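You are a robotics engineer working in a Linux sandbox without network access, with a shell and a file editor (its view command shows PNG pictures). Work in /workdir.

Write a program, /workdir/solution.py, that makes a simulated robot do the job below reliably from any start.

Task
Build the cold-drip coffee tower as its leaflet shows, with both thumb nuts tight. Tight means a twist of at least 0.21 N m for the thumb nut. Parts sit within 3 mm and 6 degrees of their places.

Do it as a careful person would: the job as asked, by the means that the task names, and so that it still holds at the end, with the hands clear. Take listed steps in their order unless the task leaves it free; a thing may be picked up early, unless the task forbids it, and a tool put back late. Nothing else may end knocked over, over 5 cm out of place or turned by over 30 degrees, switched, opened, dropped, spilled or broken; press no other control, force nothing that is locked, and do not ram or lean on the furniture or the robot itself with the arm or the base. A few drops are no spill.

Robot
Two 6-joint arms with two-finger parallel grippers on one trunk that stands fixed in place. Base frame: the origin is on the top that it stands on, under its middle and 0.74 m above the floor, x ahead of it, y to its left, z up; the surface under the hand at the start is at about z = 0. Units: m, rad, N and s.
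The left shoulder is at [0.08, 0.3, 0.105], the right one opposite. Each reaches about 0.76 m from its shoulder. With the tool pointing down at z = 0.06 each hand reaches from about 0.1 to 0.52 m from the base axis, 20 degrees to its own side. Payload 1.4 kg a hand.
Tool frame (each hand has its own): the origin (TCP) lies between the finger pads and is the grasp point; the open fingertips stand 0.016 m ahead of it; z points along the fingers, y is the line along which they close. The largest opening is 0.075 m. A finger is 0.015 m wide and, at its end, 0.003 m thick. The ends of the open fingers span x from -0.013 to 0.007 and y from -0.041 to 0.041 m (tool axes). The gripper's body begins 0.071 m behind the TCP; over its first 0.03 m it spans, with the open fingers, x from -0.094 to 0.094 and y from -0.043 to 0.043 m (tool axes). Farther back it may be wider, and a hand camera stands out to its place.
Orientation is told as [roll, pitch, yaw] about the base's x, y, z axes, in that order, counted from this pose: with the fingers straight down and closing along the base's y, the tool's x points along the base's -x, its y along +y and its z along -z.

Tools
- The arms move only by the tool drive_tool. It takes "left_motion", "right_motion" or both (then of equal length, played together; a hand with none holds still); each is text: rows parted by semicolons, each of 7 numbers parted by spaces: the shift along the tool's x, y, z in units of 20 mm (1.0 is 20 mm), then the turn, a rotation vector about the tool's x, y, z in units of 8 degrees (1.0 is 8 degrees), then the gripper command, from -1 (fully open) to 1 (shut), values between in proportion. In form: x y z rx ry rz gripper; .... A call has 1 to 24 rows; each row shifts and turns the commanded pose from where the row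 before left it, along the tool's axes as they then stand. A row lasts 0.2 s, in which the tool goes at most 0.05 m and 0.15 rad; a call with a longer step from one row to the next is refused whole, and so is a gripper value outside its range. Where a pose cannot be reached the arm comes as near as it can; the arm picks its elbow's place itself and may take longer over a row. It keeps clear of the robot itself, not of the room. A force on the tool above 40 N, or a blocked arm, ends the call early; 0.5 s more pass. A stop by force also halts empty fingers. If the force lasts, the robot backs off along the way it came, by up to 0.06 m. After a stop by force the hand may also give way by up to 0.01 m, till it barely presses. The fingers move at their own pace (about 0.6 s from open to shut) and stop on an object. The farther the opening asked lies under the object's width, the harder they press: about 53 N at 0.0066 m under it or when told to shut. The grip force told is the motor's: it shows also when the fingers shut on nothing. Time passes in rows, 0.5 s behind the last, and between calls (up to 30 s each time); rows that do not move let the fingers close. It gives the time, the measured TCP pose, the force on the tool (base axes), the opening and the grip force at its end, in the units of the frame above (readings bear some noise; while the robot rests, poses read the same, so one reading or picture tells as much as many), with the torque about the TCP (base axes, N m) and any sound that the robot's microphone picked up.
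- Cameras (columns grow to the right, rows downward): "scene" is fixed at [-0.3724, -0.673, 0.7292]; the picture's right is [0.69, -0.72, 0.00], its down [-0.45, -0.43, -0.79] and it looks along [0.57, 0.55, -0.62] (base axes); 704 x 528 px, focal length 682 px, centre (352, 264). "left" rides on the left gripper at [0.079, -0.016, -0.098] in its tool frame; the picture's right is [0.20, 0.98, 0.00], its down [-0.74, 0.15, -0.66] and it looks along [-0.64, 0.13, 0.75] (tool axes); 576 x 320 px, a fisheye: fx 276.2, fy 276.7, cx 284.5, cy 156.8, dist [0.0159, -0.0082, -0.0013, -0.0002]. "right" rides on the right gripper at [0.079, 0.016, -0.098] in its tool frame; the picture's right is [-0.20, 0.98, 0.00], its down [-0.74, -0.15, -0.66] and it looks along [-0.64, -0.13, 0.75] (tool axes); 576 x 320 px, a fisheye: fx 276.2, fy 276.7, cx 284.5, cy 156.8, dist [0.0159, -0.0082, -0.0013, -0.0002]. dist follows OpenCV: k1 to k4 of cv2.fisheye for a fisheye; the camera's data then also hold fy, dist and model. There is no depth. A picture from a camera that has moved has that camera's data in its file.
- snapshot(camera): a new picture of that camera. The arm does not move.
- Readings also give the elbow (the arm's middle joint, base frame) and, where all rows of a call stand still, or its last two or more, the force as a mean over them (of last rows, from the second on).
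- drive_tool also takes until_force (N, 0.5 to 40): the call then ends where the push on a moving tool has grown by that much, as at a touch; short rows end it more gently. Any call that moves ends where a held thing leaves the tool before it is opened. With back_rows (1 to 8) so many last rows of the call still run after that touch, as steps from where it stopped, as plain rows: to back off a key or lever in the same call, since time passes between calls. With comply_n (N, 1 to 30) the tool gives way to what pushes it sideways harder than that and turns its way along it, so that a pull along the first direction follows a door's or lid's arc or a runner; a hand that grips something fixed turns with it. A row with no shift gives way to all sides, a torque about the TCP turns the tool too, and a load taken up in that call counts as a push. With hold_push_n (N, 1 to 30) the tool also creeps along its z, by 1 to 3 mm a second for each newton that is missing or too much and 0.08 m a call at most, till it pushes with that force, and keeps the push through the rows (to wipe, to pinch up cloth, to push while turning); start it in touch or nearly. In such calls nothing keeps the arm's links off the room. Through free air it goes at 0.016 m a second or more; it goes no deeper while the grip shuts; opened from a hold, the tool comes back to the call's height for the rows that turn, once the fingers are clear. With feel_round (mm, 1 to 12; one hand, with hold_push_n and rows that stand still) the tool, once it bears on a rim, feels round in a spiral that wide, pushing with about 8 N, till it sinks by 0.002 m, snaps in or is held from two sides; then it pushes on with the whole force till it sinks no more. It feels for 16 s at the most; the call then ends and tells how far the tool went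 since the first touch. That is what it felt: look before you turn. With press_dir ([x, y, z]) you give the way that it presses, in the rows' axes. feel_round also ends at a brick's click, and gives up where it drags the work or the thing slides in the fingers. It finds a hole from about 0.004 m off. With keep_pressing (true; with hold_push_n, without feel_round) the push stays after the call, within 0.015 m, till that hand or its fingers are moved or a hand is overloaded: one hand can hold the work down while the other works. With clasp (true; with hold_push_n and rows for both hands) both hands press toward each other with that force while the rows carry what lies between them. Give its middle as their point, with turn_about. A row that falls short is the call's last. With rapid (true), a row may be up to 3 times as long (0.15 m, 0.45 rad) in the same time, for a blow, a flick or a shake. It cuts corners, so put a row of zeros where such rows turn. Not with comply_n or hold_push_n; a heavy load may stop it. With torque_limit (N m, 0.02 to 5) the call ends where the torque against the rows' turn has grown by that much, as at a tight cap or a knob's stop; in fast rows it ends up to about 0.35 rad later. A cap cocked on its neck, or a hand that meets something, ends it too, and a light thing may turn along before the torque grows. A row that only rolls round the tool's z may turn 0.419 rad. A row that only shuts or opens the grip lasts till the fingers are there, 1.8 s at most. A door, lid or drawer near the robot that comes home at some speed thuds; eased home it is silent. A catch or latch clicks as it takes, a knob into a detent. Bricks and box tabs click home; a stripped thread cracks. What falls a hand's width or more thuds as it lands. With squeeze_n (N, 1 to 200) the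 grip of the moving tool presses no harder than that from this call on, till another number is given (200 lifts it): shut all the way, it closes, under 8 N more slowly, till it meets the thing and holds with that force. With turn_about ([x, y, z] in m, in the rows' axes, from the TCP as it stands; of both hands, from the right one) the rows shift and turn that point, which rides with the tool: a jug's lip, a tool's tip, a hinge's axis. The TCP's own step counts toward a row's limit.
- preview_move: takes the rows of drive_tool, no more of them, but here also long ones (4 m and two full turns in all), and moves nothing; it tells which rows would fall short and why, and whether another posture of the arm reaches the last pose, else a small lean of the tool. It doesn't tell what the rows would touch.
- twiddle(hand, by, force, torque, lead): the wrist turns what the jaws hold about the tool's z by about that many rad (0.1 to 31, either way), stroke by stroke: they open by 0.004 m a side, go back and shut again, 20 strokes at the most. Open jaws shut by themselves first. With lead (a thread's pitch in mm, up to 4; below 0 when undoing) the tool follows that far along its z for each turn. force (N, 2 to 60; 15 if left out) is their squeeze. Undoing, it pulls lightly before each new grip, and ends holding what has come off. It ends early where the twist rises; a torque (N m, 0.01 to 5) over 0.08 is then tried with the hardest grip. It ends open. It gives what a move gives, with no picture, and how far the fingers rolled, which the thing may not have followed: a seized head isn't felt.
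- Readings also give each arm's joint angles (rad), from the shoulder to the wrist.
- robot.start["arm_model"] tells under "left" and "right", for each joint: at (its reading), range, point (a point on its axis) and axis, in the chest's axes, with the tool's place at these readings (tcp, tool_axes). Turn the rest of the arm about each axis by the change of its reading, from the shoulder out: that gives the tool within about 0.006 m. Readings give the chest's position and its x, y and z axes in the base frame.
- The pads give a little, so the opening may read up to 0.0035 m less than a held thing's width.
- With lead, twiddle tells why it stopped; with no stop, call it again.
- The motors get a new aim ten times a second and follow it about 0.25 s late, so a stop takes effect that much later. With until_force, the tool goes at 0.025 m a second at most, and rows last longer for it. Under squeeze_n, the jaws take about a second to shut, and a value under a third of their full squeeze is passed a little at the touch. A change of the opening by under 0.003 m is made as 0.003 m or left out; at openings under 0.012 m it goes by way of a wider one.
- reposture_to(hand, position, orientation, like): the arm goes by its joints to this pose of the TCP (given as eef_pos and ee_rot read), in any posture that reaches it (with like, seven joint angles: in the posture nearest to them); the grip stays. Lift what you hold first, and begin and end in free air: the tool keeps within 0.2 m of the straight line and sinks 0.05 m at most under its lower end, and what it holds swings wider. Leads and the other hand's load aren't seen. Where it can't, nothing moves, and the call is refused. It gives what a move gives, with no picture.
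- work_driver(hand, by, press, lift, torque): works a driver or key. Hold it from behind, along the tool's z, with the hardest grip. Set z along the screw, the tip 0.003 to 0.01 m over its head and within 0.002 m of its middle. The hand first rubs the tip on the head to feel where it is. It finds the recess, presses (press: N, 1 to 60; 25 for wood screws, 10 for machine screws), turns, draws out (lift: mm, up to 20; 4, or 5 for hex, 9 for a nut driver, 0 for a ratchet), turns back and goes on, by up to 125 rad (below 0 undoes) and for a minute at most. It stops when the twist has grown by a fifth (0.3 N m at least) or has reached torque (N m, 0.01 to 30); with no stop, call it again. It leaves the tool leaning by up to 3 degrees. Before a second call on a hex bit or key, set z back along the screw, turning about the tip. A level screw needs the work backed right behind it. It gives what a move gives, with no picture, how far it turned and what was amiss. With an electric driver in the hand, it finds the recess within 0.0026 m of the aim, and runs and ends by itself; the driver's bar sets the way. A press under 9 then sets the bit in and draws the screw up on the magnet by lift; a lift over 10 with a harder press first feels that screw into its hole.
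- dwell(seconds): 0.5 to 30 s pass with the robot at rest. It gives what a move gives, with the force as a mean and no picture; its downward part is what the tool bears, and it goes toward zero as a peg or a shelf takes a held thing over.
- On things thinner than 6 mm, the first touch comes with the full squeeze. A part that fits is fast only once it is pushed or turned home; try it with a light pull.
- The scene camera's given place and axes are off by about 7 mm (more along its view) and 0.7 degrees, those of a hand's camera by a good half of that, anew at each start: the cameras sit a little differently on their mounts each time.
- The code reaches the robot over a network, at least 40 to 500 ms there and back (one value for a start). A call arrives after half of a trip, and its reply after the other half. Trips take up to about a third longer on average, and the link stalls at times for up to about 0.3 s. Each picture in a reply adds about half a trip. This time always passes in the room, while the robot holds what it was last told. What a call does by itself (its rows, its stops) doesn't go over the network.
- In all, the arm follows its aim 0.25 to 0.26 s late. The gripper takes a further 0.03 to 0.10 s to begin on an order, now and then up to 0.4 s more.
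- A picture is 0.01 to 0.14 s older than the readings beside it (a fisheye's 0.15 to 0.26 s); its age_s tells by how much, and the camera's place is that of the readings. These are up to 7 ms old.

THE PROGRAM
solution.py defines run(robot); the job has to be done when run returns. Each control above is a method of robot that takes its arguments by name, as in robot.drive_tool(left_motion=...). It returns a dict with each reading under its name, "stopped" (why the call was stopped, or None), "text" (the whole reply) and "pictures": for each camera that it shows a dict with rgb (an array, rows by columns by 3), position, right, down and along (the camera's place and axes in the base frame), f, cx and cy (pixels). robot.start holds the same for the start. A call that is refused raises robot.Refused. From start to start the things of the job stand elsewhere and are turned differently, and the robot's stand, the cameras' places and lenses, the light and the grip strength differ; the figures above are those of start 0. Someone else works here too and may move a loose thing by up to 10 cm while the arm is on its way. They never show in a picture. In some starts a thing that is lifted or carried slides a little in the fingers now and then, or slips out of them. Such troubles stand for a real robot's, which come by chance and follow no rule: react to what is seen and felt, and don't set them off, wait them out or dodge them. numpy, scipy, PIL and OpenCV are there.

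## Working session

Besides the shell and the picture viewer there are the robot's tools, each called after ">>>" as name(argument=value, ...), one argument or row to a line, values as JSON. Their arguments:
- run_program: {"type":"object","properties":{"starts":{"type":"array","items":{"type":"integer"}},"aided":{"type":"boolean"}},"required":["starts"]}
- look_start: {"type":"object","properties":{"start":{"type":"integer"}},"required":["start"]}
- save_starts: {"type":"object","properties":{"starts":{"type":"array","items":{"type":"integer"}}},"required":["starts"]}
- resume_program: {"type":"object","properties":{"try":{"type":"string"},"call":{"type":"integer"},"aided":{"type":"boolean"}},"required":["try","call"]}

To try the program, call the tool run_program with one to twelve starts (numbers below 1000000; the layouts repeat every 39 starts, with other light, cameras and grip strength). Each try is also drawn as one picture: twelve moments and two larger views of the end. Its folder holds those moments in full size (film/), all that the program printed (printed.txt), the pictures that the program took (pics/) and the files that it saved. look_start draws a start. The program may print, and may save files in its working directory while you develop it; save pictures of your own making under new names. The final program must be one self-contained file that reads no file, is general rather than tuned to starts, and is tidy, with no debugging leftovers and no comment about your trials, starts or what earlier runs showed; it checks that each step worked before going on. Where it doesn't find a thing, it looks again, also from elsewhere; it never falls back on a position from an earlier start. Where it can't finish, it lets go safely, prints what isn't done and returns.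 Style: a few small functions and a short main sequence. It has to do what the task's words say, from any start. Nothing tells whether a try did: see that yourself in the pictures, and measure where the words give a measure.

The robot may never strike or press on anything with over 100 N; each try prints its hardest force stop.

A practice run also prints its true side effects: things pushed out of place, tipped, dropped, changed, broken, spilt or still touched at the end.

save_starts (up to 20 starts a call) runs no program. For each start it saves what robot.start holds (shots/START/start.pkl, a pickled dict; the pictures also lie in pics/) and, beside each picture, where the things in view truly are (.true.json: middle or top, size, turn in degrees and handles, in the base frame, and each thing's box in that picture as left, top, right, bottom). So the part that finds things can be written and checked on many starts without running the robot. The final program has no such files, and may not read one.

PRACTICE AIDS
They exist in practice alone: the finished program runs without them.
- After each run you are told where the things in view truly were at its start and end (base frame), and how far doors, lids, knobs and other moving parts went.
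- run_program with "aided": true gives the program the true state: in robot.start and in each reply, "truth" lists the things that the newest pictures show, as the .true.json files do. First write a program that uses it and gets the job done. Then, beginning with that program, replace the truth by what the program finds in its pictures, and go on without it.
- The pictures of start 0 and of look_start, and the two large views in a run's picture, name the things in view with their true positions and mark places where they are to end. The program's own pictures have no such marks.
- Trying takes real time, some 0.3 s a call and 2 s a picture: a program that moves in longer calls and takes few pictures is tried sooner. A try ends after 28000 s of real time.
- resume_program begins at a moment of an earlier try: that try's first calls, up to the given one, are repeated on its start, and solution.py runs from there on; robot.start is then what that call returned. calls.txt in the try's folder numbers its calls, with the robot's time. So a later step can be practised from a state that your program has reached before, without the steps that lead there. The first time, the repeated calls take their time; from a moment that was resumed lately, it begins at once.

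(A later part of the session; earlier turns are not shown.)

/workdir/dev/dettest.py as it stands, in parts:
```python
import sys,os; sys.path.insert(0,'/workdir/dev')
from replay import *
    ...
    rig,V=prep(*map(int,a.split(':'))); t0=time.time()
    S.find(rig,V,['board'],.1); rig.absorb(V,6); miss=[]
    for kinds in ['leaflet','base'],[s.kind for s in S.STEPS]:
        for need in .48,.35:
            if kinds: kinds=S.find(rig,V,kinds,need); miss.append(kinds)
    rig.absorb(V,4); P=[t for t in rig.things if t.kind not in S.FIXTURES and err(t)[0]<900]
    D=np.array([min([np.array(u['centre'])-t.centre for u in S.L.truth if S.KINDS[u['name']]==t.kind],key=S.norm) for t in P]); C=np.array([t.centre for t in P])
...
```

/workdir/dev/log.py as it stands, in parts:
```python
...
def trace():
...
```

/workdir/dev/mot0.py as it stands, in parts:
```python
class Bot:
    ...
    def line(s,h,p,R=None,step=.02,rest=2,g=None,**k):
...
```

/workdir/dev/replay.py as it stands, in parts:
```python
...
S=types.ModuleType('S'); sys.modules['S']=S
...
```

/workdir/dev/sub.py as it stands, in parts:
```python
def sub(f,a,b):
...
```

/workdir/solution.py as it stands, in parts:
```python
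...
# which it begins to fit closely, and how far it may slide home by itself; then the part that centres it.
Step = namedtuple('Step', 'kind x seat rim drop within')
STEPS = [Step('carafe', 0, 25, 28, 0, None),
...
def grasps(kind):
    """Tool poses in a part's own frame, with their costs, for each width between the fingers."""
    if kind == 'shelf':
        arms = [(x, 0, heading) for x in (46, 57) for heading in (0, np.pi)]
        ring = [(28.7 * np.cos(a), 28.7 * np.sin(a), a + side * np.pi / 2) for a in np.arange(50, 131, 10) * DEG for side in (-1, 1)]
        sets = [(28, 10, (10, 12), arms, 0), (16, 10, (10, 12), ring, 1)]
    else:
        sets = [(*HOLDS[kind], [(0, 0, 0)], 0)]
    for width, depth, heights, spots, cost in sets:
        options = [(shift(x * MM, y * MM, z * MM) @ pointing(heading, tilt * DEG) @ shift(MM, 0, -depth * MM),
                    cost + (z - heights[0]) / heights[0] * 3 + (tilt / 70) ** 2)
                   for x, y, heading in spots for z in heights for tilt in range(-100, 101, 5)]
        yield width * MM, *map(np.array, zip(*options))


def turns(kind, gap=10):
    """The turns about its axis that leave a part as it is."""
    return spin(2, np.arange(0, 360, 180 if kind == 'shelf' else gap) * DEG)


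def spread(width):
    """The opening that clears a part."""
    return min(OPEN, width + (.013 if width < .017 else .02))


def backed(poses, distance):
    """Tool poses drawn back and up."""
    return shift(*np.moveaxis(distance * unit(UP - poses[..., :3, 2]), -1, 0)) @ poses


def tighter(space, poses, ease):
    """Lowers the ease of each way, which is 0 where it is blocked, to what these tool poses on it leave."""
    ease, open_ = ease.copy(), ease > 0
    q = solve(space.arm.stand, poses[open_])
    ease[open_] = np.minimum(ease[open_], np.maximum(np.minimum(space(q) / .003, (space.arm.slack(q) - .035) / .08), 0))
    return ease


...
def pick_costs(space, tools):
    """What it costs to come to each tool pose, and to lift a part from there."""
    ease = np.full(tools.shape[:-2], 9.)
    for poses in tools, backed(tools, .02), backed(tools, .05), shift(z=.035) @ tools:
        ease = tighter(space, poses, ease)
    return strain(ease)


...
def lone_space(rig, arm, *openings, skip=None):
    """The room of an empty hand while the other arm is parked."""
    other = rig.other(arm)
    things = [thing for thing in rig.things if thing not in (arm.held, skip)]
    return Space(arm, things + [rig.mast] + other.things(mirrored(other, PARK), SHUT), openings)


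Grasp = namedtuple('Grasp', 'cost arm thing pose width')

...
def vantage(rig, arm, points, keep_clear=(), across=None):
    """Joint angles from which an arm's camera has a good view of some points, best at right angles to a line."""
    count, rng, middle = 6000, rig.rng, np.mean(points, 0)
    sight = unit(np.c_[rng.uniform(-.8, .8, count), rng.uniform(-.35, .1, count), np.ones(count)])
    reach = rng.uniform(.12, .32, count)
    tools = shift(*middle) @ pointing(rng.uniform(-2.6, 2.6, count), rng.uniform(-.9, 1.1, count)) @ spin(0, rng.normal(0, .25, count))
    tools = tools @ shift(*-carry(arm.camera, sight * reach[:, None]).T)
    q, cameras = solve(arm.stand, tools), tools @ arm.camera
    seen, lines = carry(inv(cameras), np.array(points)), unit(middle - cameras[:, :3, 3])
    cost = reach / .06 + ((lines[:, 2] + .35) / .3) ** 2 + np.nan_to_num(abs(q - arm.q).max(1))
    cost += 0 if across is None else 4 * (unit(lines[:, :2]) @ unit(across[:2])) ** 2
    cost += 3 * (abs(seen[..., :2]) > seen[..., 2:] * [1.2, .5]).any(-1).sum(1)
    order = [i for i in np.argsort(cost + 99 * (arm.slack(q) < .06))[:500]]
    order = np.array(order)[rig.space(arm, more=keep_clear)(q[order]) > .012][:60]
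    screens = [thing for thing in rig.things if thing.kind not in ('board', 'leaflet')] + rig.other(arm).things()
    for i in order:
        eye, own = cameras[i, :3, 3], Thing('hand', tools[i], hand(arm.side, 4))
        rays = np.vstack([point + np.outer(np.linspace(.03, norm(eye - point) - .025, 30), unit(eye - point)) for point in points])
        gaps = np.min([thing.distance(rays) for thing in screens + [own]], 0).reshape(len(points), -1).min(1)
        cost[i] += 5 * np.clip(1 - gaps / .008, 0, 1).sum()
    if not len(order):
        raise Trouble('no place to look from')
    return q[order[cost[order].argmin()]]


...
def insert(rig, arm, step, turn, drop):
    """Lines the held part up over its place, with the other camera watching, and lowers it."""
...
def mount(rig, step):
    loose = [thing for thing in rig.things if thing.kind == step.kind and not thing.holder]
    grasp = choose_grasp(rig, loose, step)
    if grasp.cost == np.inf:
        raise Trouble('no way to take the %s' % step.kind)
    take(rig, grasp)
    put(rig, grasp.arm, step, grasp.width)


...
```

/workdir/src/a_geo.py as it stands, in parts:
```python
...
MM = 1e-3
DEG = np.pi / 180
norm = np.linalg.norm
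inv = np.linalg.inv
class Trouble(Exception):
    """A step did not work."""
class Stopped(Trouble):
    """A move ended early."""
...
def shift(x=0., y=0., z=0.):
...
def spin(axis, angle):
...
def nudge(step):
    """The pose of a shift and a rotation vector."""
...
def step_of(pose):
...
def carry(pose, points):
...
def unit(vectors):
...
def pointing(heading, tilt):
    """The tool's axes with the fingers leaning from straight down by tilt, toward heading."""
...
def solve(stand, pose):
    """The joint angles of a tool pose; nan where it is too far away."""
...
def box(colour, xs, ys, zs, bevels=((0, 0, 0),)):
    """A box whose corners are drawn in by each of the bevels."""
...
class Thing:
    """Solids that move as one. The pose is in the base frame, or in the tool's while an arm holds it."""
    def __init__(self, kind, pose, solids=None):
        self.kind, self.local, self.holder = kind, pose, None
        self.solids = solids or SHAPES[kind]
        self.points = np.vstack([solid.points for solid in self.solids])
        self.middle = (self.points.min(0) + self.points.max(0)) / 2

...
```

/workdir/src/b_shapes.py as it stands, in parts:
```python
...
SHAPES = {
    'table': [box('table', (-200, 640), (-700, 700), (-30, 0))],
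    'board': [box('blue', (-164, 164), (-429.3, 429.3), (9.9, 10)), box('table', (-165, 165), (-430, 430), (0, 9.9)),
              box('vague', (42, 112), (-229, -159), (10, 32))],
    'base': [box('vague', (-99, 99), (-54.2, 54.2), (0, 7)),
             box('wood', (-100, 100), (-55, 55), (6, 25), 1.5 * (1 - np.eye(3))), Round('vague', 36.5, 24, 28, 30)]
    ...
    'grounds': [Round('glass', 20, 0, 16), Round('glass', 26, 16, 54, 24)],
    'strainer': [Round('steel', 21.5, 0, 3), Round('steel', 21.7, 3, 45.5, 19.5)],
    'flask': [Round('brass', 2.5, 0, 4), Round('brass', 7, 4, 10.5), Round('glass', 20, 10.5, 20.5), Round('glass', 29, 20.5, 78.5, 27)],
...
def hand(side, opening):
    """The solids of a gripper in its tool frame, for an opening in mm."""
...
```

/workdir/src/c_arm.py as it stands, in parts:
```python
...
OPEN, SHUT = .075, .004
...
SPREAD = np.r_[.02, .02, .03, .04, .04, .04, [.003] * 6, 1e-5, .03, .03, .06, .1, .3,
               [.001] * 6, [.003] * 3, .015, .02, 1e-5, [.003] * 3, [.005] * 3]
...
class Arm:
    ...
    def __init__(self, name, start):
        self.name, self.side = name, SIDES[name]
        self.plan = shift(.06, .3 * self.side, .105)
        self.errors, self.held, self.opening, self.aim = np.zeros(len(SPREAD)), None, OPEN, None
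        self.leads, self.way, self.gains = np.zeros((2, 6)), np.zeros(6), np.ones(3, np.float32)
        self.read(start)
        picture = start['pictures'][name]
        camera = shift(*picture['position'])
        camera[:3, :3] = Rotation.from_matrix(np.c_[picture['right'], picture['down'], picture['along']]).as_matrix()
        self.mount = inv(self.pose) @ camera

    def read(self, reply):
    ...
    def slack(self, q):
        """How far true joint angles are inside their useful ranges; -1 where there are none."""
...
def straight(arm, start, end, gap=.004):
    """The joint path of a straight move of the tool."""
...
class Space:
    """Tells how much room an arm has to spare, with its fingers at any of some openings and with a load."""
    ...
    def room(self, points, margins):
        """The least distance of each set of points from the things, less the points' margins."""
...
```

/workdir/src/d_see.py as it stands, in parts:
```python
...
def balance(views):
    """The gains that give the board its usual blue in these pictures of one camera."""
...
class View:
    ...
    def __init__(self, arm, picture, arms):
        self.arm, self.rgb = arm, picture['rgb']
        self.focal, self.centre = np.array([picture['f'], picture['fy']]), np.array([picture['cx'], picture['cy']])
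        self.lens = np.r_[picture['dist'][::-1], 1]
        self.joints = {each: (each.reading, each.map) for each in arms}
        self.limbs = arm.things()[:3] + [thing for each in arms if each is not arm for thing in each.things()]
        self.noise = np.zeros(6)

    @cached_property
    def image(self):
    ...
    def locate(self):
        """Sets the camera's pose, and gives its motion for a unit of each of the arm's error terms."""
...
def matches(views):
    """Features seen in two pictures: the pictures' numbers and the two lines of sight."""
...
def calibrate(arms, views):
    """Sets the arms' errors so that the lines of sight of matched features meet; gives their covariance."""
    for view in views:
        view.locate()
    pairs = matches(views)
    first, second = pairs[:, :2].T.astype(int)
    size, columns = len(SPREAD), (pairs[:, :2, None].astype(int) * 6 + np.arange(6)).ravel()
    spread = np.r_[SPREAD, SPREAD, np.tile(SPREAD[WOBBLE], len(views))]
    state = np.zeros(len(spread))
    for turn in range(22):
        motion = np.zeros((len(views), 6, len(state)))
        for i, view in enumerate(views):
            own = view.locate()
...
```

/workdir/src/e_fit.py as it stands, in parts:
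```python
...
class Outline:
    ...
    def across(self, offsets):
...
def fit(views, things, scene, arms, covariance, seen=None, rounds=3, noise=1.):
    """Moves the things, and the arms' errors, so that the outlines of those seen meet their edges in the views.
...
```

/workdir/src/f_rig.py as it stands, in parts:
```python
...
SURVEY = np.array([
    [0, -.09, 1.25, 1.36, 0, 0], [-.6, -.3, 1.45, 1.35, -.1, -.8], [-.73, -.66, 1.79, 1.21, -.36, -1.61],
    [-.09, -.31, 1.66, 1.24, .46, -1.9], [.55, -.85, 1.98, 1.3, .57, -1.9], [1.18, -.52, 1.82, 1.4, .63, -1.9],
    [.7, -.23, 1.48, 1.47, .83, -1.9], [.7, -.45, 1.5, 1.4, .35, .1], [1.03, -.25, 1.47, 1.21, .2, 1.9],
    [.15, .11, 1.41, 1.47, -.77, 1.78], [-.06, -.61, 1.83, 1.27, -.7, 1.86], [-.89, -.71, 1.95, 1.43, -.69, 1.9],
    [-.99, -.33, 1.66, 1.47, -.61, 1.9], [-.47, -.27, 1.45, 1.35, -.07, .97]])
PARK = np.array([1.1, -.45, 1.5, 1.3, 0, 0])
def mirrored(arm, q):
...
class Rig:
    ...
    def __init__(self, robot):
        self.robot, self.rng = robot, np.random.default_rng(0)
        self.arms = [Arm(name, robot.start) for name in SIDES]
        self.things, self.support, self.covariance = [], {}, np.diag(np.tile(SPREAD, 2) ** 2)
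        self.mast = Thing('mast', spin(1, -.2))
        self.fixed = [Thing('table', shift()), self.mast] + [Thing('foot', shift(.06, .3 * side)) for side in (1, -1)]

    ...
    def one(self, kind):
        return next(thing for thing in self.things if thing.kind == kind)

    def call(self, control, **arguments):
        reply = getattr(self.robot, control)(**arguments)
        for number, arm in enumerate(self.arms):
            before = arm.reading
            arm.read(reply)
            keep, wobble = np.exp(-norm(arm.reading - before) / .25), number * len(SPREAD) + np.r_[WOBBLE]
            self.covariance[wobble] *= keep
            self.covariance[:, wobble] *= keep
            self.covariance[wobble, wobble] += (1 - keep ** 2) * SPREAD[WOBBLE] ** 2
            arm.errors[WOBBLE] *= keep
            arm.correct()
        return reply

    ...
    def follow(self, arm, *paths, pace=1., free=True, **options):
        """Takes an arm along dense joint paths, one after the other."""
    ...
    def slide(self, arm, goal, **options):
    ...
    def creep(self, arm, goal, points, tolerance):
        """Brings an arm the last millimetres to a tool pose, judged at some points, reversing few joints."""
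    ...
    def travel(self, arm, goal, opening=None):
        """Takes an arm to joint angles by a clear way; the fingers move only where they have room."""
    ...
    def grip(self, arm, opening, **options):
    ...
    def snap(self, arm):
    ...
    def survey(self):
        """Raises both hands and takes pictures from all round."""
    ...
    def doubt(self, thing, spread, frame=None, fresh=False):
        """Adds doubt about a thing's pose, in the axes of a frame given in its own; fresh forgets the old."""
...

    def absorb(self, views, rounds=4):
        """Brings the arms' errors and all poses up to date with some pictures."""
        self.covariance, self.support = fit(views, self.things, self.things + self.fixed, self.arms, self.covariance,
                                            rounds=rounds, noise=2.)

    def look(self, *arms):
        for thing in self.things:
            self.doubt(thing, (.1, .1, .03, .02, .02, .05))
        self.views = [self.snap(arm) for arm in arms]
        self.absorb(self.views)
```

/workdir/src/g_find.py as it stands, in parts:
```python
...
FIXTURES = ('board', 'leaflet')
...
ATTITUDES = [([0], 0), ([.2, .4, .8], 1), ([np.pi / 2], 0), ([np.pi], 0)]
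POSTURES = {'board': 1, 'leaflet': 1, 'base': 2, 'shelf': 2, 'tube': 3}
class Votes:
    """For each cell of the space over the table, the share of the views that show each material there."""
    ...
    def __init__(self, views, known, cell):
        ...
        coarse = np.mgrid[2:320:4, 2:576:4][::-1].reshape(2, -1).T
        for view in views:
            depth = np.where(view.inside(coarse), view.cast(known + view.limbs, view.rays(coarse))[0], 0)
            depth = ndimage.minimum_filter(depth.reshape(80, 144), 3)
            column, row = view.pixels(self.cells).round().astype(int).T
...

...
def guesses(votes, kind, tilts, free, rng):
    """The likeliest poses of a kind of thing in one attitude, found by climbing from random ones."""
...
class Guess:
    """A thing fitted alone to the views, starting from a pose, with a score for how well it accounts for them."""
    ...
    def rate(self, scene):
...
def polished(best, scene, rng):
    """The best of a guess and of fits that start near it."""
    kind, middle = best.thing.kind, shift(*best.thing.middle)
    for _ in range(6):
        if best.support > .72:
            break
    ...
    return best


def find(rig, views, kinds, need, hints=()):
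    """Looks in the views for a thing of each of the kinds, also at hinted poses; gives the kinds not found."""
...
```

View /tmp/m.png

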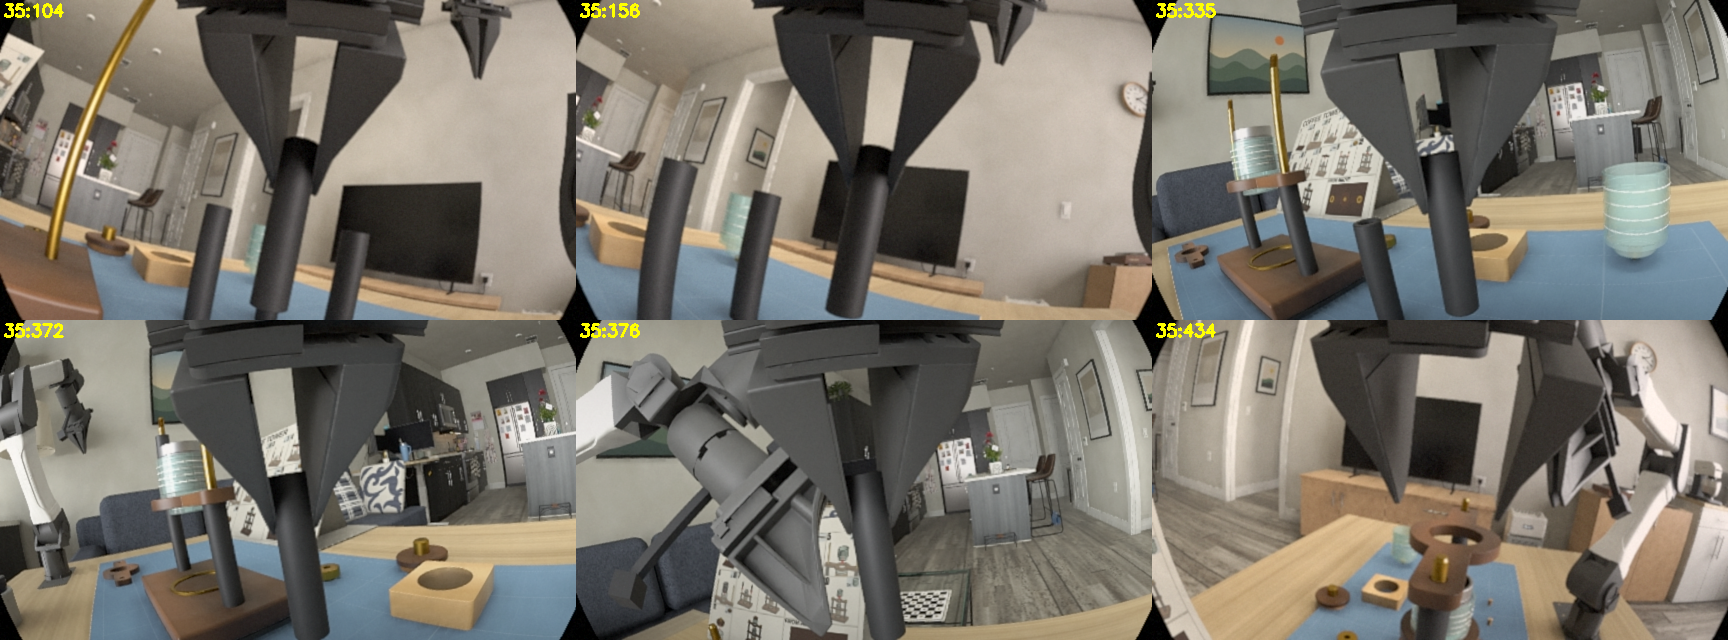

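```bash
cd /workdir; cp -r src /workdir/src_old1; cat > src/h_plan.py <<'E'


# ---------------------------------------------------------------- planning

# The leaflet's steps. In mm on the base: where a part goes, the height at which it rests, the height at
# which it begins to fit closely, and how far it may slide home by itself; then the part that centres it.
Step = namedtuple('Step', 'kind x seat rim drop within')
STEPS = [Step('carafe', 0, 25, 28, 0, None),
         Step('tube', -75, 25, 219, 45, None), Step('tube', 75, 25, 219, 45, None),
         Step('shelf', 0, 105, 219, 30, None),
         Step('grounds', 0, 99, 115, 0, None), Step('strainer', 0, 119.5, 153, 12, 'grounds'),
         Step('tube', -75, 115, 219, 20, None), Step('tube', 75, 115, 219, 20, None),
         Step('shelf', 0, 195, 219, 0, None),
         Step('nut', -75, 213, 219, 0, None), Step('nut', 75, 213, 219, 0, None),
         Step('flask', 0, 184.5, 194.5, 0, None), Step('lid', 0, 256, 263, 0, 'flask')]
# How round parts are held, in mm: their width, the point of the fingers that meets their axis, and its heights.
HOLDS = {'carafe': (58, 0, (36, 50)), 'tube': (18, 6, (65, 71)), 'grounds': (52, 0, (36, 44)),
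         'strainer': (43.4, 7, (37, 42)), 'flask': (58, 0, (48, 62)), 'lid': (18, 9, (24, 27)),
         'nut': (27.6, 10, (10, 11.5, 13))}
UP = np.array([0, 0, 1.])


class Seat(Thing):
    """A part as it would rest on the base or on the board."""

    def __init__(self, kind, holder, local, rim=0., drop=0.):
        super().__init__(kind, local)
        self.holder, self.rim, self.drop = holder, rim, drop

    def above(self, height):
        """The shift that raises a pose square off the holder."""
        return shift(*self.holder.pose[:3, 2] * height)


def seat_of(rig, step):
    x, y = rig.one(step.within).local[:2, 3] / 2 if step.within else (step.x * MM, 0)
    return Seat(step.kind, rig.one('base'), shift(x, y, step.seat * MM), (step.rim - step.seat) * MM, step.drop * MM)


def free_seats(rig, thing, attitudes):
    """Places on the board with room all round, where a part can rest in one of some attitudes."""
    board, seats = rig.one('board'), []
    others = [other for other in rig.things if other not in (thing, board)] + [Thing('board', board.pose, board.solids[2:])]
    for x, y, yaw, which in rig.rng.uniform([-.15, -.41, -np.pi, 0], [.15, .41, np.pi, len(attitudes)], (500, 4)):
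        local = shift(x, y) @ spin(2, yaw) @ attitudes[int(which)] @ shift(*-thing.middle)
        points = carry(local, thing.points)
        seat = Seat(thing.kind, board, shift(z=.01 - points[:, 2].min()) @ local)
        points = carry(seat.pose, thing.points[::3]) if (abs(points[:, :2]) < [.158, .42]).all() else None
        if points is not None and min(other.distance(points).min() for other in others) > .025:
            seats.append(seat)
    return seats[:60]


def attitudes(kind):
    """The ways in which a part rests safely: the flask only lying, flat parts only upright."""
    return [spin(1, np.pi / 2)] if kind == 'flask' else [shift()] + [spin(1, np.pi / 2)] * (kind not in ('shelf', 'lid'))


def grasps(kind):
    """Tool poses in a part's own frame, with their costs, for each width between the fingers."""
    if kind == 'shelf':
        arms = [(x, 0, heading) for x in (46, 57) for heading in (0, np.pi)]
        ring = [(28.7 * np.cos(a), 28.7 * np.sin(a), a + side * np.pi / 2) for a in np.arange(50, 131, 10) * DEG for side in (-1, 1)]
        sets = [(28, 10, (10, 12), arms, 0), (16, 10, (10, 12), ring, 1)]
    else:
        sets = [(*HOLDS[kind], [(0, 0, 0)], 0)]
    for width, depth, heights, spots, cost in sets:
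        options = [(shift(x * MM, y * MM, z * MM) @ pointing(heading, tilt * DEG) @ shift(MM, 0, -depth * MM),
                    cost + (z - heights[0]) / heights[0] * 3 + (tilt / 70) ** 2)
                   for x, y, heading in spots for z in heights for tilt in [*range(-100, 101, 5), -120, 120, -140, 140]]
        yield width * MM, *map(np.array, zip(*options))


def turns(kind):
    """The turns about its axis that leave a part as it is."""
    return spin(2, np.arange(0, 360, 180 if kind == 'shelf' else 10) * DEG)


def spread(width):
    """The opening that clears a part."""
    return min(OPEN, width + (.013 if width < .017 else .02))


def backed(poses, distance):
    """Tool poses drawn back and up."""
    return shift(*np.moveaxis(distance * unit(UP - poses[..., :3, 2]), -1, 0)) @ poses


def tighter(space, poses, ease):
    """Lowers the ease of each way, which is 0 where it is blocked, to what these tool poses on it leave."""
    ease, open_ = ease.copy(), ease > 0
    q = solve(space.arm.stand, poses[open_])
    ease[open_] = np.minimum(ease[open_], np.maximum(np.minimum(space(q) / .003, (space.arm.slack(q) - .035) / .08), 0))
    return ease


def strain(ease):
    return np.where(ease > 0, 3 * np.exp(-ease), np.inf)


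def pick_costs(space, tools):
    """What it costs to come to each tool pose, and to lift a part from there."""
    ease = np.full(tools.shape[:-2], 9.)
    for poses in tools, backed(tools, .02), backed(tools, .05), shift(z=.035) @ tools:
        ease = tighter(space, poses, ease)
    return strain(ease)


def put_costs(space, tools, seat):
    """What it costs to lower a part to each tool pose at its seat, and how far above it to let go."""
    ease, best, drop = np.full(tools.shape[:-2], 9.), np.full(tools.shape[:-2], np.inf), np.zeros(tools.shape[:-2])
    top = seat.rim + .02
    for height in np.r_[np.linspace(top, seat.drop, 2 + int(top / .035))[:-1], np.linspace(seat.drop, 0, 1 + int(seat.drop / .0059))]:
        poses = seat.above(height) @ tools
        ease = tighter(space, poses, ease)
        if height <= seat.drop:
            cost = strain(tighter(space, backed(poses, .045), tighter(space, backed(poses, .02), ease))) + height / .012
            best, drop = np.minimum(best, cost), np.where(cost < best, height, drop)
    return best, drop


def lone_space(rig, arm, *openings, skip=()):
    """The room of an empty hand while the other arm is parked."""
    other = rig.other(arm)
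    things = [thing for thing in rig.things if thing is not arm.held and thing not in skip]
    return Space(arm, things + [rig.mast] + other.things(mirrored(other, PARK), SHUT), openings)


Grasp = namedtuple('Grasp', 'cost arm thing pose width')


def best_grasps(rig, things, seat, skip=()):
    """For each of the things, the cheapest way to take it such that it can be put in the seat; cheapest first."""
    best = {thing: Grasp(np.inf, None, thing, None, None) for thing in things}
    near = [thing for thing in things if norm(thing.centre - seat.centre) < .06]
    for arm in rig.arms:
        for width, poses, costs in grasps(seat.kind):
            turned = turns(seat.kind)[:, None] @ poses
            costs = costs + put_costs(lone_space(rig, arm, width, spread(width), skip=[*skip, *near]), seat.pose @ turned, seat)[0].min(0)
            turned, costs = turned[:, costs < np.inf], costs[costs < np.inf]
            for thing in things if len(costs) else ():
                total = costs + pick_costs(lone_space(rig, arm, spread(width), skip=skip), thing.pose @ turned)
                total += rig.rng.uniform(0, rig.setbacks, total.shape)
                index = np.unravel_index(total.argmin(), total.shape)
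                if total[index] < best[thing].cost:
                    best[thing] = Grasp(total[index], arm, thing, turned[index], width)
    return sorted(best.values(), key=lambda grasp: grasp.cost)


def detour(rig, things, seat):
    """For a part that cannot go straight to its seat: a grasp, and a place to set it down and take it anew."""
    thing = things[rig.rng.integers(len(things))]
    onward = best_grasps(rig, free_seats(rig, thing, attitudes(thing.kind)), seat, [thing])
    for later in sorted(onward, key=lambda grasp: min(grasp.cost, 30) + norm(grasp.thing.centre - thing.centre) / .1):
        grasp = best_grasps(rig, [thing], later.thing)[0]
        if grasp.cost < np.inf:
            return grasp, later.thing
    raise Trouble('no way to take the %s' % seat.kind)


def vantage(rig, arm, points, keep_clear=(), across=None):
    """Joint angles from which an arm's camera has a good view of some points, best at right angles to a line."""
    count, rng, middle = 6000, rig.rng, np.mean(points, 0)
    sight = unit(np.c_[rng.uniform(-.8, .8, count), rng.uniform(-.35, .1, count), np.ones(count)])
    reach = rng.uniform(.12, .32, count)
    tools = shift(*middle) @ pointing(rng.uniform(-2.6, 2.6, count), rng.uniform(-.9, 1.1, count)) @ spin(0, rng.normal(0, .25, count))
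    tools = tools @ shift(*-carry(arm.camera, sight * reach[:, None]).T)
    q, cameras = solve(arm.stand, tools), tools @ arm.camera
    seen, lines = carry(inv(cameras), np.array(points)), unit(middle - cameras[:, :3, 3])
    cost = reach / .06 + ((lines[:, 2] + .35) / .3) ** 2 + np.nan_to_num(abs(q - arm.q).max(1))
    cost += 0 if across is None else 4 * (unit(lines[:, :2]) @ unit(across[:2])) ** 2
    cost += 3 * (abs(seen[..., :2]) > seen[..., 2:] * [1.2, .5]).any(-1).sum(1)
    order = np.argsort(cost + 99 * (arm.slack(q) < .06))[:500]
    order = order[rig.space(arm, more=keep_clear)(q[order]) > .012][:60]
    screens = [thing for thing in rig.things if thing.kind not in FIXTURES] + rig.other(arm).things()
    for i in order:
        eye, own = cameras[i, :3, 3], Thing('hand', tools[i], hand(arm.side, 4))
        rays = np.vstack([point + np.outer(np.linspace(.03, norm(eye - point) - .025, 30), unit(eye - point)) for point in points])
        gaps = np.min([thing.distance(rays) for thing in screens + [own]], 0).reshape(len(points), -1).min(1)
        cost[i] += 5 * np.clip(1 - gaps / .008, 0, 1).sum()
    return q[order[cost[order].argmin()]] if len(order) else mirrored(arm, PARK)
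E
cat > src/i_work.py <<'E'


# ---------------------------------------------------------------- taking and putting

# Doubts in mm and degrees: of a part in the fingers, in the tool's axes, and of the tower after a touch.
GRIPPED, SLIPPED, JOGGED = (1.5, .3, 1.5, .5, 2, .5), (1.5, .1, 1.5, .2, 2, .2), (1.5, 1.5, .2, .4, .4, .8)


def park(rig, arm):
    rig.travel(arm, mirrored(arm, PARK), None if arm.held else SHUT)


def confirm(rig, *needed):
    """Makes sure that the last pictures showed the needed things, and missed none of the loose ones."""
    for thing in rig.things:
        count, support = rig.support[thing]
        if count > 20 and support < .33 if thing in needed else thing.missed > 14 and not thing.holder and thing.kind not in FIXTURES:
            rig.lose(thing)
            raise Trouble('the %s is not where it was' % thing.kind)


def track(rig, thing, pivot, *arms):
    """Looks at a part that may have slid up or down, or swung about the y axis of a pivot."""
    def catch(views):
        scene = [each for each in rig.things + rig.fixed if each is not thing]
        best = Guess(thing.kind, thing.pose, views, scene)
        if best.support < .42:
            swings = pivot @ spin(1, np.array([0, -.2, .2, -.4, .4])) @ inv(pivot) @ thing.pose
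            tries = [Guess(thing.kind, shift(z=z) @ pose, views, scene) for z in np.arange(-.042, .03, .007) for pose in swings]
            best = max([best] + [guess for guess in tries if guess.support > best.support + .08], key=lambda guess: guess.score)
        if best.support > .3 and abs(carry(best.thing.pose, thing.points) - carry(thing.pose, thing.points))[:, 2].mean() > .003:
            thing.local = thing.local @ inv(thing.pose) @ best.thing.pose
            rig.doubt(thing, (1.5, 1.5, 1.5, 2, 2, 2), fresh=True)

    rig.look(*arms, first=catch)


def feel(rig, arm):
    """Makes sure that a held part is still between the fingers."""
    if abs(arm.width + .001 - arm.grasp.width) > .004:
        thing = arm.held
        rig.lose(thing)
        raise Trouble('the %s is not between the fingers' % thing.kind)


def watch(rig, arm, *others):
    """Measures how a part sits in the fingers; gives how far it has slid since it was taken."""
    feel(rig, arm)
    rig.doubt(arm.held, SLIPPED, inv(arm.held.local))
    track(rig, arm.held, arm.pose, arm, *others)
    step = step_of(arm.held.local @ arm.grasp.pose)
    return np.hypot(norm(step[:3]), .03 * norm(step[3:]))


def fitting(kind):
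    """The points of a part, in its own frame, that have to meet the tower exactly."""
    return np.array([[-.075, 0, 0], [.075, 0, 0]] if kind == 'shelf' else [[0, 0, .01 * (kind == 'flask')]])


def threaded(rig, thing):
    x, y, z = carry(inv(rig.one('base').pose) @ thing.pose, fitting(thing.kind)).T
    return ((np.hypot(abs(x) - .075, y) < .005) & (z < .215)).any()


def take(rig, grasp):
    """Grips a part and, unless it is on a rod, lifts it; tells whether it is well held."""
    _, arm, thing, pose, width = grasp
    park(rig, rig.other(arm))
    high = solve(arm.stand, backed(thing.pose @ pose, .11))
    if rig.space(arm, [spread(width)])(high) > .012:
        rig.travel(arm, high, spread(width))
        rig.look(arm)
        confirm(rig)
    rig.travel(arm, solve(arm.stand, backed(thing.pose @ pose, .05)), spread(width))
    rig.doubt(thing, (1, 1, .3, .5, .5, 1))
    for distance, tolerance in (.04, .002), (0, .001):
        rig.look(arm)
        confirm(rig, thing)
        goal = backed(thing.pose @ pose, distance)
        rig.slide(arm, goal, pace=.6)
        rig.creep(arm, goal, [goal[:3, 3]], tolerance)
    rig.look(arm)
    confirm(rig, thing)
    rig.grip(arm, 0, squeeze_n=200)
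    off = step_of(inv(arm.pose) @ thing.pose @ pose) * [1, 0, 1, 0, 1, 0]
    thing.rested, arm.held, arm.grasp, thing.holder, thing.local = thing.pose, thing, grasp, arm, nudge(off) @ inv(pose)
    rig.doubt(thing, GRIPPED, inv(thing.local), fresh=True)
    feel(rig, arm)
    if not threaded(rig, thing):
        rig.slide(arm, shift(z=.035) @ arm.pose, pace=.6, free=False)
    if watch(rig, arm) > .009 or rig.support[thing][1] < .3:
        rig.slide(arm, thing.rested @ inv(thing.local), pace=.5, free=False)
        release(rig, arm, thing.rested)
        raise Trouble('the %s slid in the fingers' % thing.kind)


def release(rig, arm, pose):
    """Opens the fingers, draws them back and looks whether the part has come to rest in this pose."""
    thing, pivot = arm.held, arm.pose
    rig.grip(arm, spread(arm.grasp.width))
    arm.held, thing.holder, thing.local, thing.missed = None, None, pose, 0
    rig.doubt(thing, (1.2, 1.2, 1.5, 1.5, 1.5, .5), fresh=True)
    rig.doubt(rig.one('base'), JOGGED)
    rig.slide(arm, backed(arm.pose, .045), pace=.7, free=False)
    track(rig, thing, pivot, *rig.arms)
    confirm(rig, thing)


def way_down(rig, arm, seat):
    """The cost of putting the held part in a seat, the best turn about its axis, and how far above it to let go."""
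    spins, width = turns(seat.kind), arm.grasp.width
    costs, drops = put_costs(lone_space(rig, arm, width, spread(width)), seat.pose @ spins @ inv(arm.held.local), seat)
    return costs.min(), spins[costs.argmin()], drops[costs.argmin()]


def set_down(rig, arm, seats=()):
    """Puts the held part on the board: in one of some seats, or else wherever there is room."""
    thing, as_held = arm.held, nudge(step_of(arm.held.pose) * [0, 0, 0, 1, 1, 1])
    for ways in attitudes(thing.kind)[:1], attitudes(thing.kind), [as_held]:
        seats = [*seats, *sorted(free_seats(rig, thing, ways), key=lambda seat: norm(seat.centre - thing.centre))]
    for seat in seats:
        cost, turn, _ = way_down(rig, arm, seat)
        if cost < np.inf:
            park(rig, rig.other(arm))
            rig.travel(arm, solve(arm.stand, seat.above(.02) @ seat.pose @ turn @ inv(thing.local)))
            watch(rig, arm)
            rig.slide(arm, seat.above(-.001) @ seat.pose @ turn @ inv(thing.local), pace=.4, free=False)
            return release(rig, arm, seat.pose @ turn)
    raise Trouble('no place to set the %s down' % thing.kind)


def enter(rig, arm, seat, turn, drop):
    """Lines the held part up over its seat, with the other camera watching; tells whether it went in."""
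    thing, watcher, base, spots = arm.held, rig.other(arm), seat.holder, fitting(seat.kind)

    def part(height):
        return seat.above(height) @ seat.pose @ turn

    def tool(height):
        return part(height) @ inv(thing.local)

    sweep = [tool(seat.rim + .02), tool(seat.rim), tool((seat.rim + drop) / 2), tool(drop), backed(tool(drop), .045)]
    sweep = [each for q in solve(arm.stand, np.array(sweep)) if np.isfinite(q).all() for each in arm.things(q, OPEN)]
    rig.travel(arm, solve(arm.stand, tool(seat.rim + .02)))
    rig.travel(watcher, vantage(rig, watcher, carry(part(seat.rim), spots), sweep, arm.pose[:3, 2]))
    entry = max(seat.rim - .011, drop)
    for _ in range(4):
        if watch(rig, arm, watcher) > .016 or rig.support[thing][1] < .25:
            return False
        confirm(rig, base)
        rig.slide(arm, tool(seat.rim + .005), pace=.5)
        for tolerance in .001, .0007:
            rig.creep(arm, tool(seat.rim + .003), carry(part(seat.rim + .003), spots), tolerance)
            rig.look(arm, watcher)
        rig.slide(arm, tool(entry - .001), pace=.3, free=False)
        rig.doubt(base, JOGGED)
        watch(rig, arm, watcher)
        if (carry(inv(seat.pose) @ thing.pose, spots) - spots)[:, 2].max() < (seat.rim + entry) / 2:
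            return True
        rig.slide(arm, tool(seat.rim + .012), pace=.5, free=False)
        rig.doubt(base, JOGGED)
    return False


def put(rig, arm, seat):
    """Puts the held part in its seat in the tower, or back on the board if it does not go in."""
    thing = arm.held
    cost, turn, drop = way_down(rig, arm, seat)
    if threaded(rig, thing):
        turn = max(turns(seat.kind), key=lambda turn: np.trace(inv(thing.pose) @ seat.pose @ turn))
    elif cost == np.inf or not enter(rig, arm, seat, turn, drop):
        set_down(rig, arm)
        raise Trouble('the %s did not go in' % thing.kind)
    if (inv(seat.pose) @ thing.pose)[2, 3] > drop + .002:
        rig.slide(arm, seat.above(drop) @ seat.pose @ turn @ inv(thing.local), pace=.8, free=False)
        rig.doubt(seat.holder, JOGGED)
        watch(rig, arm, rig.other(arm))
    release(rig, arm, seat.pose @ turn)


def sits(thing, seat):
    """Whether a part is in a seat; a nut may be anywhere on the thread."""
    local = inv(seat.pose) @ thing.pose
    x, y, z = (carry(local, fitting(seat.kind)) - fitting(seat.kind) * np.sign(local[0, 0]) ** [1, 0, 0]).T
    return thing.kind == seat.kind and np.hypot(x, y).max() < .0026 and local[2, 2] > np.cos(5 * DEG) and (
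        -.0095 < z[0] < .003 if seat.kind == 'nut' else abs(z).max() < .002)


def mount(rig, step):
    """Makes one try at getting a part into its seat; gives the part if it is there."""
    seat = seat_of(rig, step)
    parts = [thing for thing in rig.things if thing.kind == step.kind and thing.holder is not seat.holder]
    if not any(arm.held for arm in rig.arms) and not any(sits(thing, seat) for thing in parts):
        parts = [thing for thing in parts if threaded(rig, thing)] or parts
        grasp = best_grasps(rig, parts, seat)[0]
        if grasp.cost == np.inf:
            grasp, stopover = detour(rig, parts, seat)
            take(rig, grasp)
            return set_down(rig, grasp.arm, [stopover])
        take(rig, grasp)
    for arm in rig.arms:
        if arm.held:
            put(rig, arm, seat)
    for thing in parts:
        if sits(thing, seat):
            rig.fasten(thing, seat.holder)
            return thing
    raise Trouble('the %s does not sit right' % step.kind)
E
cat > src/j_nuts.py <<'E'


# ---------------------------------------------------------------- the thumb nuts

NUT, PITCH, SEATED, TWIST = .0276, .001, .205, .3
CLOCK = spin(2, -np.arange(0, 360, 5) * DEG)


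def longest(good):
    """The length and start of the longest unbroken run in a cycle."""
    return max((np.argmin(np.r_[np.roll(good, -i), False]), i) for i in range(len(good)))


def on_rod(nut, height=None):
    """The frame of a nut on its rod, square with the base."""
    return nut.holder.pose @ shift(.075 * np.sign(nut.local[0, 3]), 0, height or nut.local[2, 3])


def sweep(rig, nut):
    """For the longest clockwise stroke round a nut: its angle, the arm and its first tool pose in the nut's frame.

    The hands cannot point straight down at that height, so they lean and swing round the rod.
    """
    options = []
    for arm in rig.arms:
        space = lone_space(rig, arm, NUT, NUT + .014, skip=[nut])
        for tilt in range(25, 80, 5):
            tools, ease = CLOCK @ shift(z=.0135) @ pointing(0, tilt * DEG) @ shift(MM, 0, -.01), np.full(len(CLOCK), 9.)
            for poses in on_rod(nut) @ tools, on_rod(nut, SEATED) @ tools, backed(on_rod(nut) @ tools, .025):
                ease = tighter(space, poses, ease)
            length, start = longest(ease > .5)
            options.append((min(length - 1, 26) * 5 * DEG - tilt * 1e-3, arm, tools[start]))
    return max(options, key=lambda option: option[0])


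def stroke(rig, arm, nut, angle, firm):
    """Grips a nut, turns it and lets go; gives how far it went and whether the twist stopped it."""
    rig.grip(arm, 0, squeeze_n=40 if firm else 15)
    if abs(arm.width + .0015 - NUT) > .004:
        raise Trouble('the nut is not between the fingers')
    axis, before, part = on_rod(nut), arm.pose, np.linspace(0, angle, 40)
    arc = solve(arm.stand, axis @ shift(z=-PITCH * part / (2 * np.pi)) @ spin(2, -part) @ inv(axis) @ before)
    try:
        rig.follow(arm, arc[:np.argmin(np.r_[arm.slack(arc) > 0, False])], pace=.3 if firm else 1.25, free=False, torque_limit=TWIST)
        stopped = False
    except Stopped:
        stopped = True
    turned = -step_of(inv(axis) @ arm.pose @ inv(before) @ axis)[5]
    rig.grip(arm, NUT + .014)
    nut.local = shift(z=-PITCH * turned / (2 * np.pi)) @ nut.local
    rig.doubt(nut, (.05, .05, .15, .1, .1, .1))
    rig.doubt(nut.holder, JOGGED)
    return turned, stopped


def screw(rig, nut):
    """Runs a nut down its thread, until the twist has stopped two strokes in a row with the nut on the shelf."""
    angle, arm, start = sweep(rig, nut)
    if angle < 15 * DEG:
        raise Trouble('no room to turn the nut')
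    park(rig, rig.other(arm))
    rig.travel(arm, solve(arm.stand, backed(on_rod(nut) @ start, .025)), NUT + .014)
    rig.look(arm)
    stops = 0
    for _ in range(int(12 * 2 * np.pi / angle)):
        rig.slide(arm, on_rod(nut) @ start, pace=1.25)
        rig.look(arm)
        confirm(rig, nut.holder)
        rig.creep(arm, on_rod(nut) @ start, [(on_rod(nut) @ start)[:3, 3]], .0012)
        down = nut.local[2, 3] < SEATED + .001
        turned, stopped = stroke(rig, arm, nut, angle, down or stops > 0)
        stops = stops + 1 if stopped else 0
        if down and stops > 1 and turned < 20 * DEG:
            return rig.slide(arm, backed(arm.pose, .025), pace=.7)
    raise Trouble('the nut does not get tight')
E
cat > src/y_job.py <<'E'


# ---------------------------------------------------------------- the job

def take_stock(rig):
    """Calibrates the arms and the cameras' colours, and finds the board."""
    views = rig.survey()
    rig.covariance = 4 * calibrate(rig.arms, views)
    for arm in rig.arms:
        arm.gains = balance([view for view in views if view.arm is arm])
    rig.lost = [Thing(kind, shift()) for kind in ['board', 'leaflet', 'base'] + [step.kind for step in STEPS]]
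    return views


def look_around(rig):
    """Pictures from all round by each empty hand, from other places each time."""
    views = []
    for arm in rig.arms:
        if not arm.held:
            park(rig, rig.other(arm))
            for q in mirrored(arm, SURVEY + rig.rng.normal(0, .12, SURVEY.shape)):
                if rig.space(arm, [SHUT])(q) > .02:
                    rig.travel(arm, q, SHUT)
                    views.append(rig.snap(arm))
            park(rig, arm)
    return views


def search(rig, views):
    """Finds the things whose places are not known, the large ones first."""
    if rig.things:
        rig.absorb(views)
        for thing in list(rig.things):
            if rig.support[thing][0] > 60 and rig.support[thing][1] < .3 and not thing.holder and thing.kind not in FIXTURES:
                rig.lose(thing)
    for kinds, needs in (['board'], [.1]), (['leaflet', 'base'], [.48, .3]), (SHAPES, [.48, .36]):
        for need in needs:
            if any(thing.kind in kinds for thing in rig.lost) and find(rig, views, kinds, need):
                rig.absorb(views, 6)
    if rig.lost:
        raise Trouble('the %s is not in sight' % rig.lost[0].kind)


def recover(rig):
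    """Gets the hands clear after a setback, and looks for whatever has gone missing."""
    for arm in rig.arms:
        if arm.held and abs(arm.width + .001 - arm.grasp.width) > .004:
            rig.lose(arm.held)
        if not arm.held:
            if arm.opening < SHUT:
                rig.grip(arm, min(arm.width + .016, OPEN))
            away = straight(arm, arm.pose, backed(arm.pose, .04))
            if rig.space(arm)(arm.q) < .005 and (arm.slack(away) > 0).all():
                rig.follow(arm, away, pace=.6, free=False)
    if rig.lost:
        search(rig, look_around(rig))


def build(rig, done):
    """Works through the leaflet's steps, with a few more tries at each."""
    views = take_stock(rig)
    while len(done) < len(STEPS) and rig.setbacks < 8:
        step = STEPS[len(done)]
        try:
            if views:
                views, first = None, views
                search(rig, first)
            if rig.setbacks:
                recover(rig)
            part = rig.mounted.get(step) or mount(rig, step)
            rig.setbacks += part is None
            rig.mounted[step] = part
            if part and step.kind == 'nut':
                screw(rig, part)
            if part:
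                done.append(step)
                rig.setbacks = 0
        except Trouble as trouble:
            print('Setback at the %s: %s.' % (step.kind, trouble))
            rig.setbacks += 1
E
cat > /tmp/ed.py <<'E'
import sys; sys.path.insert(0,'/workdir/dev')
from sub import sub
sub('src/b_shapes.py',"""(-229, -159), (10, 32))],""","""(-229, -159), (10, 32))]
             + [box('vague', (x - 3, x + 3), (y - 3, y + 3), (10, 22)) for x in (-100, -35) for y in (-170, -230)],""")
sub('src/a_geo.py',"        self.kind, self.local, self.holder = kind, pose, None\n","        self.kind, self.local, self.holder, self.rested, self.missed = kind, pose, None, None, 0\n")
sub('src/c_arm.py',"        self.leads, self.way, self.gains = np.zeros((2, 6)), np.zeros(6), np.ones(3, np.float32)","        self.leads, self.way, self.gains, self.grasp = np.zeros((2, 6)), np.zeros(6), np.ones(3, np.float32), None")
sub('src/f_rig.py',"        self.mast = Thing","        self.lost, self.mounted, self.setbacks = [], {}, 0\n        self.mast = Thing")
sub('src/f_rig.py',"""        reply = getattr(self.robot, control)(**arguments)
""","""        try:
            reply = getattr(self.robot, control)(**arguments)
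        except self.robot.Refused as refusal:
            raise Stopped(refusal) from None
""")
sub('src/f_rig.py',"""    def absorb(self, views, rounds=4):
        \"\"\"Brings the arms' errors and all poses up to date with some pictures.\"\"\"
        self.covariance, self.support = fit(views, self.things, self.things + self.fixed, self.arms, self.covariance,
                                            rounds=rounds, noise=2.)

    def look(self, *arms):
        for thing in self.things:
            self.doubt(thing, (.1, .1, .03, .02, .02, .05))
        self.views = [self.snap(arm) for arm in arms]
        self.absorb(self.views)
""","""    def lose(self, thing):
        \"\"\"Forgets where a thing is.\"\"\"
        own = 2 * len(SPREAD) + 6 * self.things.index(thing) + np.arange(6)
        self.covariance = np.delete(np.delete(self.covariance, own, 0), own, 1)
        if thing.holder in self.arms:
            thing.holder.held = None
        thing.local, thing.holder, thing.missed = thing.pose, None, 0
        self.things.remove(thing)
        self.lost.append(thing)

    def fasten(self, thing, holder):
        \"\"\"Lets a thing ride on another from now on.\"\"\"
        thing.local, thing.holder = inv(holder.pose) @ thing.pose, holder
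        self.doubt(thing, (.5, .5, .5, .5, .5, .5), fresh=True)

    def absorb(self, views, rounds=4):
        \"\"\"Brings the arms' errors and all poses up to date with some pictures.\"\"\"
        self.covariance, self.support = fit(views, self.things, self.things + self.fixed, self.arms, self.covariance,
                                            rounds=rounds, noise=2.)

    def look(self, *arms, first=None):
        \"\"\"Takes in a new picture from each of some hands, and notes the things that fail to show in them.\"\"\"
        for thing in self.things:
            self.doubt(thing, (.1, .1, .03, .02, .02, .05))
        views = [self.snap(arm) for arm in arms]
        if first:
            first(views)
        self.absorb(views)
        for thing, (count, support) in self.support.items():
            thing.missed = max(0, thing.missed + min(count, 80) * (.25 - support))
""")
sub('src/d_see.py',"        self.noise = np.zeros(6)\n","        self.noise = np.zeros(6)\n        self.locate()\n")
sub('src/d_see.py',"""    for view in views:
        view.locate()
    pairs = matches(views)""","""    pairs = matches(views)""")
s=open('/workdir/src/g_find.py').read()
s=s.replace("""    for _ in range(6):
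        if best.support > .72:""","""    for _ in range(12 if kind in FIXTURES else 7):
        if best.support > .7:""")
s=s[:s.index('def find(')]+'''def find(rig, views, kinds, need):
    """Looks in the views for the lost things of some kinds; tells whether any showed with the needed support."""
    for view in views:
        view.locate()
    scene, wanted, count = rig.things + rig.fixed, [thing for thing in rig.lost if thing.kind in kinds], len(rig.lost)
    cell = .008 if all(thing.kind in ('base', *FIXTURES) for thing in wanted) else .0045
    votes = Votes(views, [thing for thing in scene if thing.kind not in ('table', 'board')], cell)
    options = [Guess(thing.kind, pose, views, scene) for thing in wanted for pose in haunts(rig, thing)]
    for kind in sorted({thing.kind for thing in wanted}):
        found = [guess for attitude in ATTITUDES[:POSTURES.get(kind)] for guess in guesses(votes, kind, *attitude, rig.rng)]
        options += [Guess(kind, pose, views, scene) for cost, pose in found if cost < min(cost for cost, _ in found) + .27]
    while options:
        best = max(options, key=lambda guess: guess.score)
        options.remove(best)
        best = polished(best, scene, rig.rng) if best.support > .17 and best.score > 0 else best
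        rig.guesses = getattr(rig, 'guesses', []) + [best]  # DEV
        if best.support > need and best.score > 0:
            thing = next(thing for thing in rig.lost if thing.kind == best.thing.kind)
            thing.local = best.thing.pose
            best.thing = thing  # DEV
            rig.lost.remove(thing)
            rig.doubt(thing, (8, 8, .1, .01, .01, 1) if thing.kind in FIXTURES else (2, 2, .7, 1, 1, 2))
            scene = rig.things + rig.fixed
            options = [guess for guess in options if any(guess.thing.kind == other.kind for other in rig.lost)]
            for guess in options:
                if norm(guess.thing.centre - thing.centre) < .2:
                    guess.rate(scene)
    return len(rig.lost) < count
'''
s=s.replace("def find(rig,",'''def haunts(rig, thing):
    """Where a thing that has gone missing may be: where it was last seen, where it stood before, and in the tower."""
    poses = [] if thing.rested is None else [thing.pose, thing.rested]
    for step in STEPS:
        if poses and step.kind == thing.kind and rig.one('base') in rig.things:
            poses += [rig.one('base').pose @ shift(step.x * MM, 0, z * MM) for z in range(int(step.seat), int(step.rim) + 7, 6)]
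    return poses


def find(rig,''')
s=s.replace("            thing.local = best.thing.pose\n","            thing.local = thing.rested = best.thing.pose\n")
open('/workdir/src/g_find.py','w').write(s)
sub('src/f_rig.py',"return next(thing for thing in self.things if thing.kind == kind)","return next(thing for thing in self.things + self.lost if thing.kind == kind)")
sub('dev/dettest.py',"""    S.find(rig,V,['board'],.1); rig.absorb(V,6); miss=[]
    for kinds in ['leaflet','base'],[s.kind for s in S.STEPS]:
        for need in .48,.35:
            if kinds: kinds=S.find(rig,V,kinds,need); miss.append(kinds)
""","""    rig.lost=[S.Thing(k,S.shift()) for k in ['board','leaflet','base']+[s.kind for s in S.STEPS]]; miss=[]
    try: S.search(rig,V)
    except S.Trouble as e: miss=[str(e)]
""")
sub('dev/dettest.py',"    rig.absorb(V,4); P=","    P=")
E
python3 /tmp/ed.py; cat /tmp/d2.txt; pkill -f dettest; export OMP_NUM_THREADS=1 OPENBLAS_NUM_THREADS=1; (timeout 560 python3 dev/dettest.py 8:9 14:3 14:4 14:5 14:6 14:11 > /tmp/d1.txt 2>&1 & timeout 560 python3 dev/dettest.py 14:16 14:20 14:23 14:24 14:34 14:36 > /tmp/d2.txt 2>&1; wait); cat /tmp/d1.txt /tmp/d2.txt | cut -c1-250
```

```text
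14:1 74s n16 2nd [] gauge 8 low grounds 0.61 leaf 15 false 0.00 
14:3 83s n16 2nd [['leaflet']] gauge 5 low carafe 0.48 leaf 48 false 0.22 
14:4 71s n16 2nd [] gauge 4 low carafe 0.56 leaf 6 false 0.00 
8:9 96s n16 2nd [] gauge 8 low nut 0.60 leaf 10 false 0.00 nut e1 t23 s0.60
14:3 93s n16 2nd [] gauge 5 low carafe 0.51 leaf 2 false 0.00 strainer e0 t-4 s0.54
14:4 111s n16 2nd [] gauge 4 low carafe 0.56 leaf 5 false 0.16 
14:5 91s n16 2nd [] gauge 6 low strainer 0.50 leaf 8 false 0.00 
14:6 86s n16 2nd [] gauge 8 low flask 0.62 leaf 8 false 0.35 
14:16 89s n16 2nd [] gauge 13 low strainer 0.58 leaf 33 false 0.00 
14:20 100s n16 2nd [] gauge 5 low strainer 0.62 leaf 11 false 0.00 nut e4 t178 s0.71
14:23 126s n16 2nd [] gauge 9 low carafe 0.60 leaf 8 false 0.26 
14:24 74s n16 2nd [] gauge 12 low strainer 0.58 leaf 22 false 0.00 nut e1 t18 s0.75
14:34 79s n16 2nd [] gauge 8 low nut 0.60 leaf 15 false 0.00 
```

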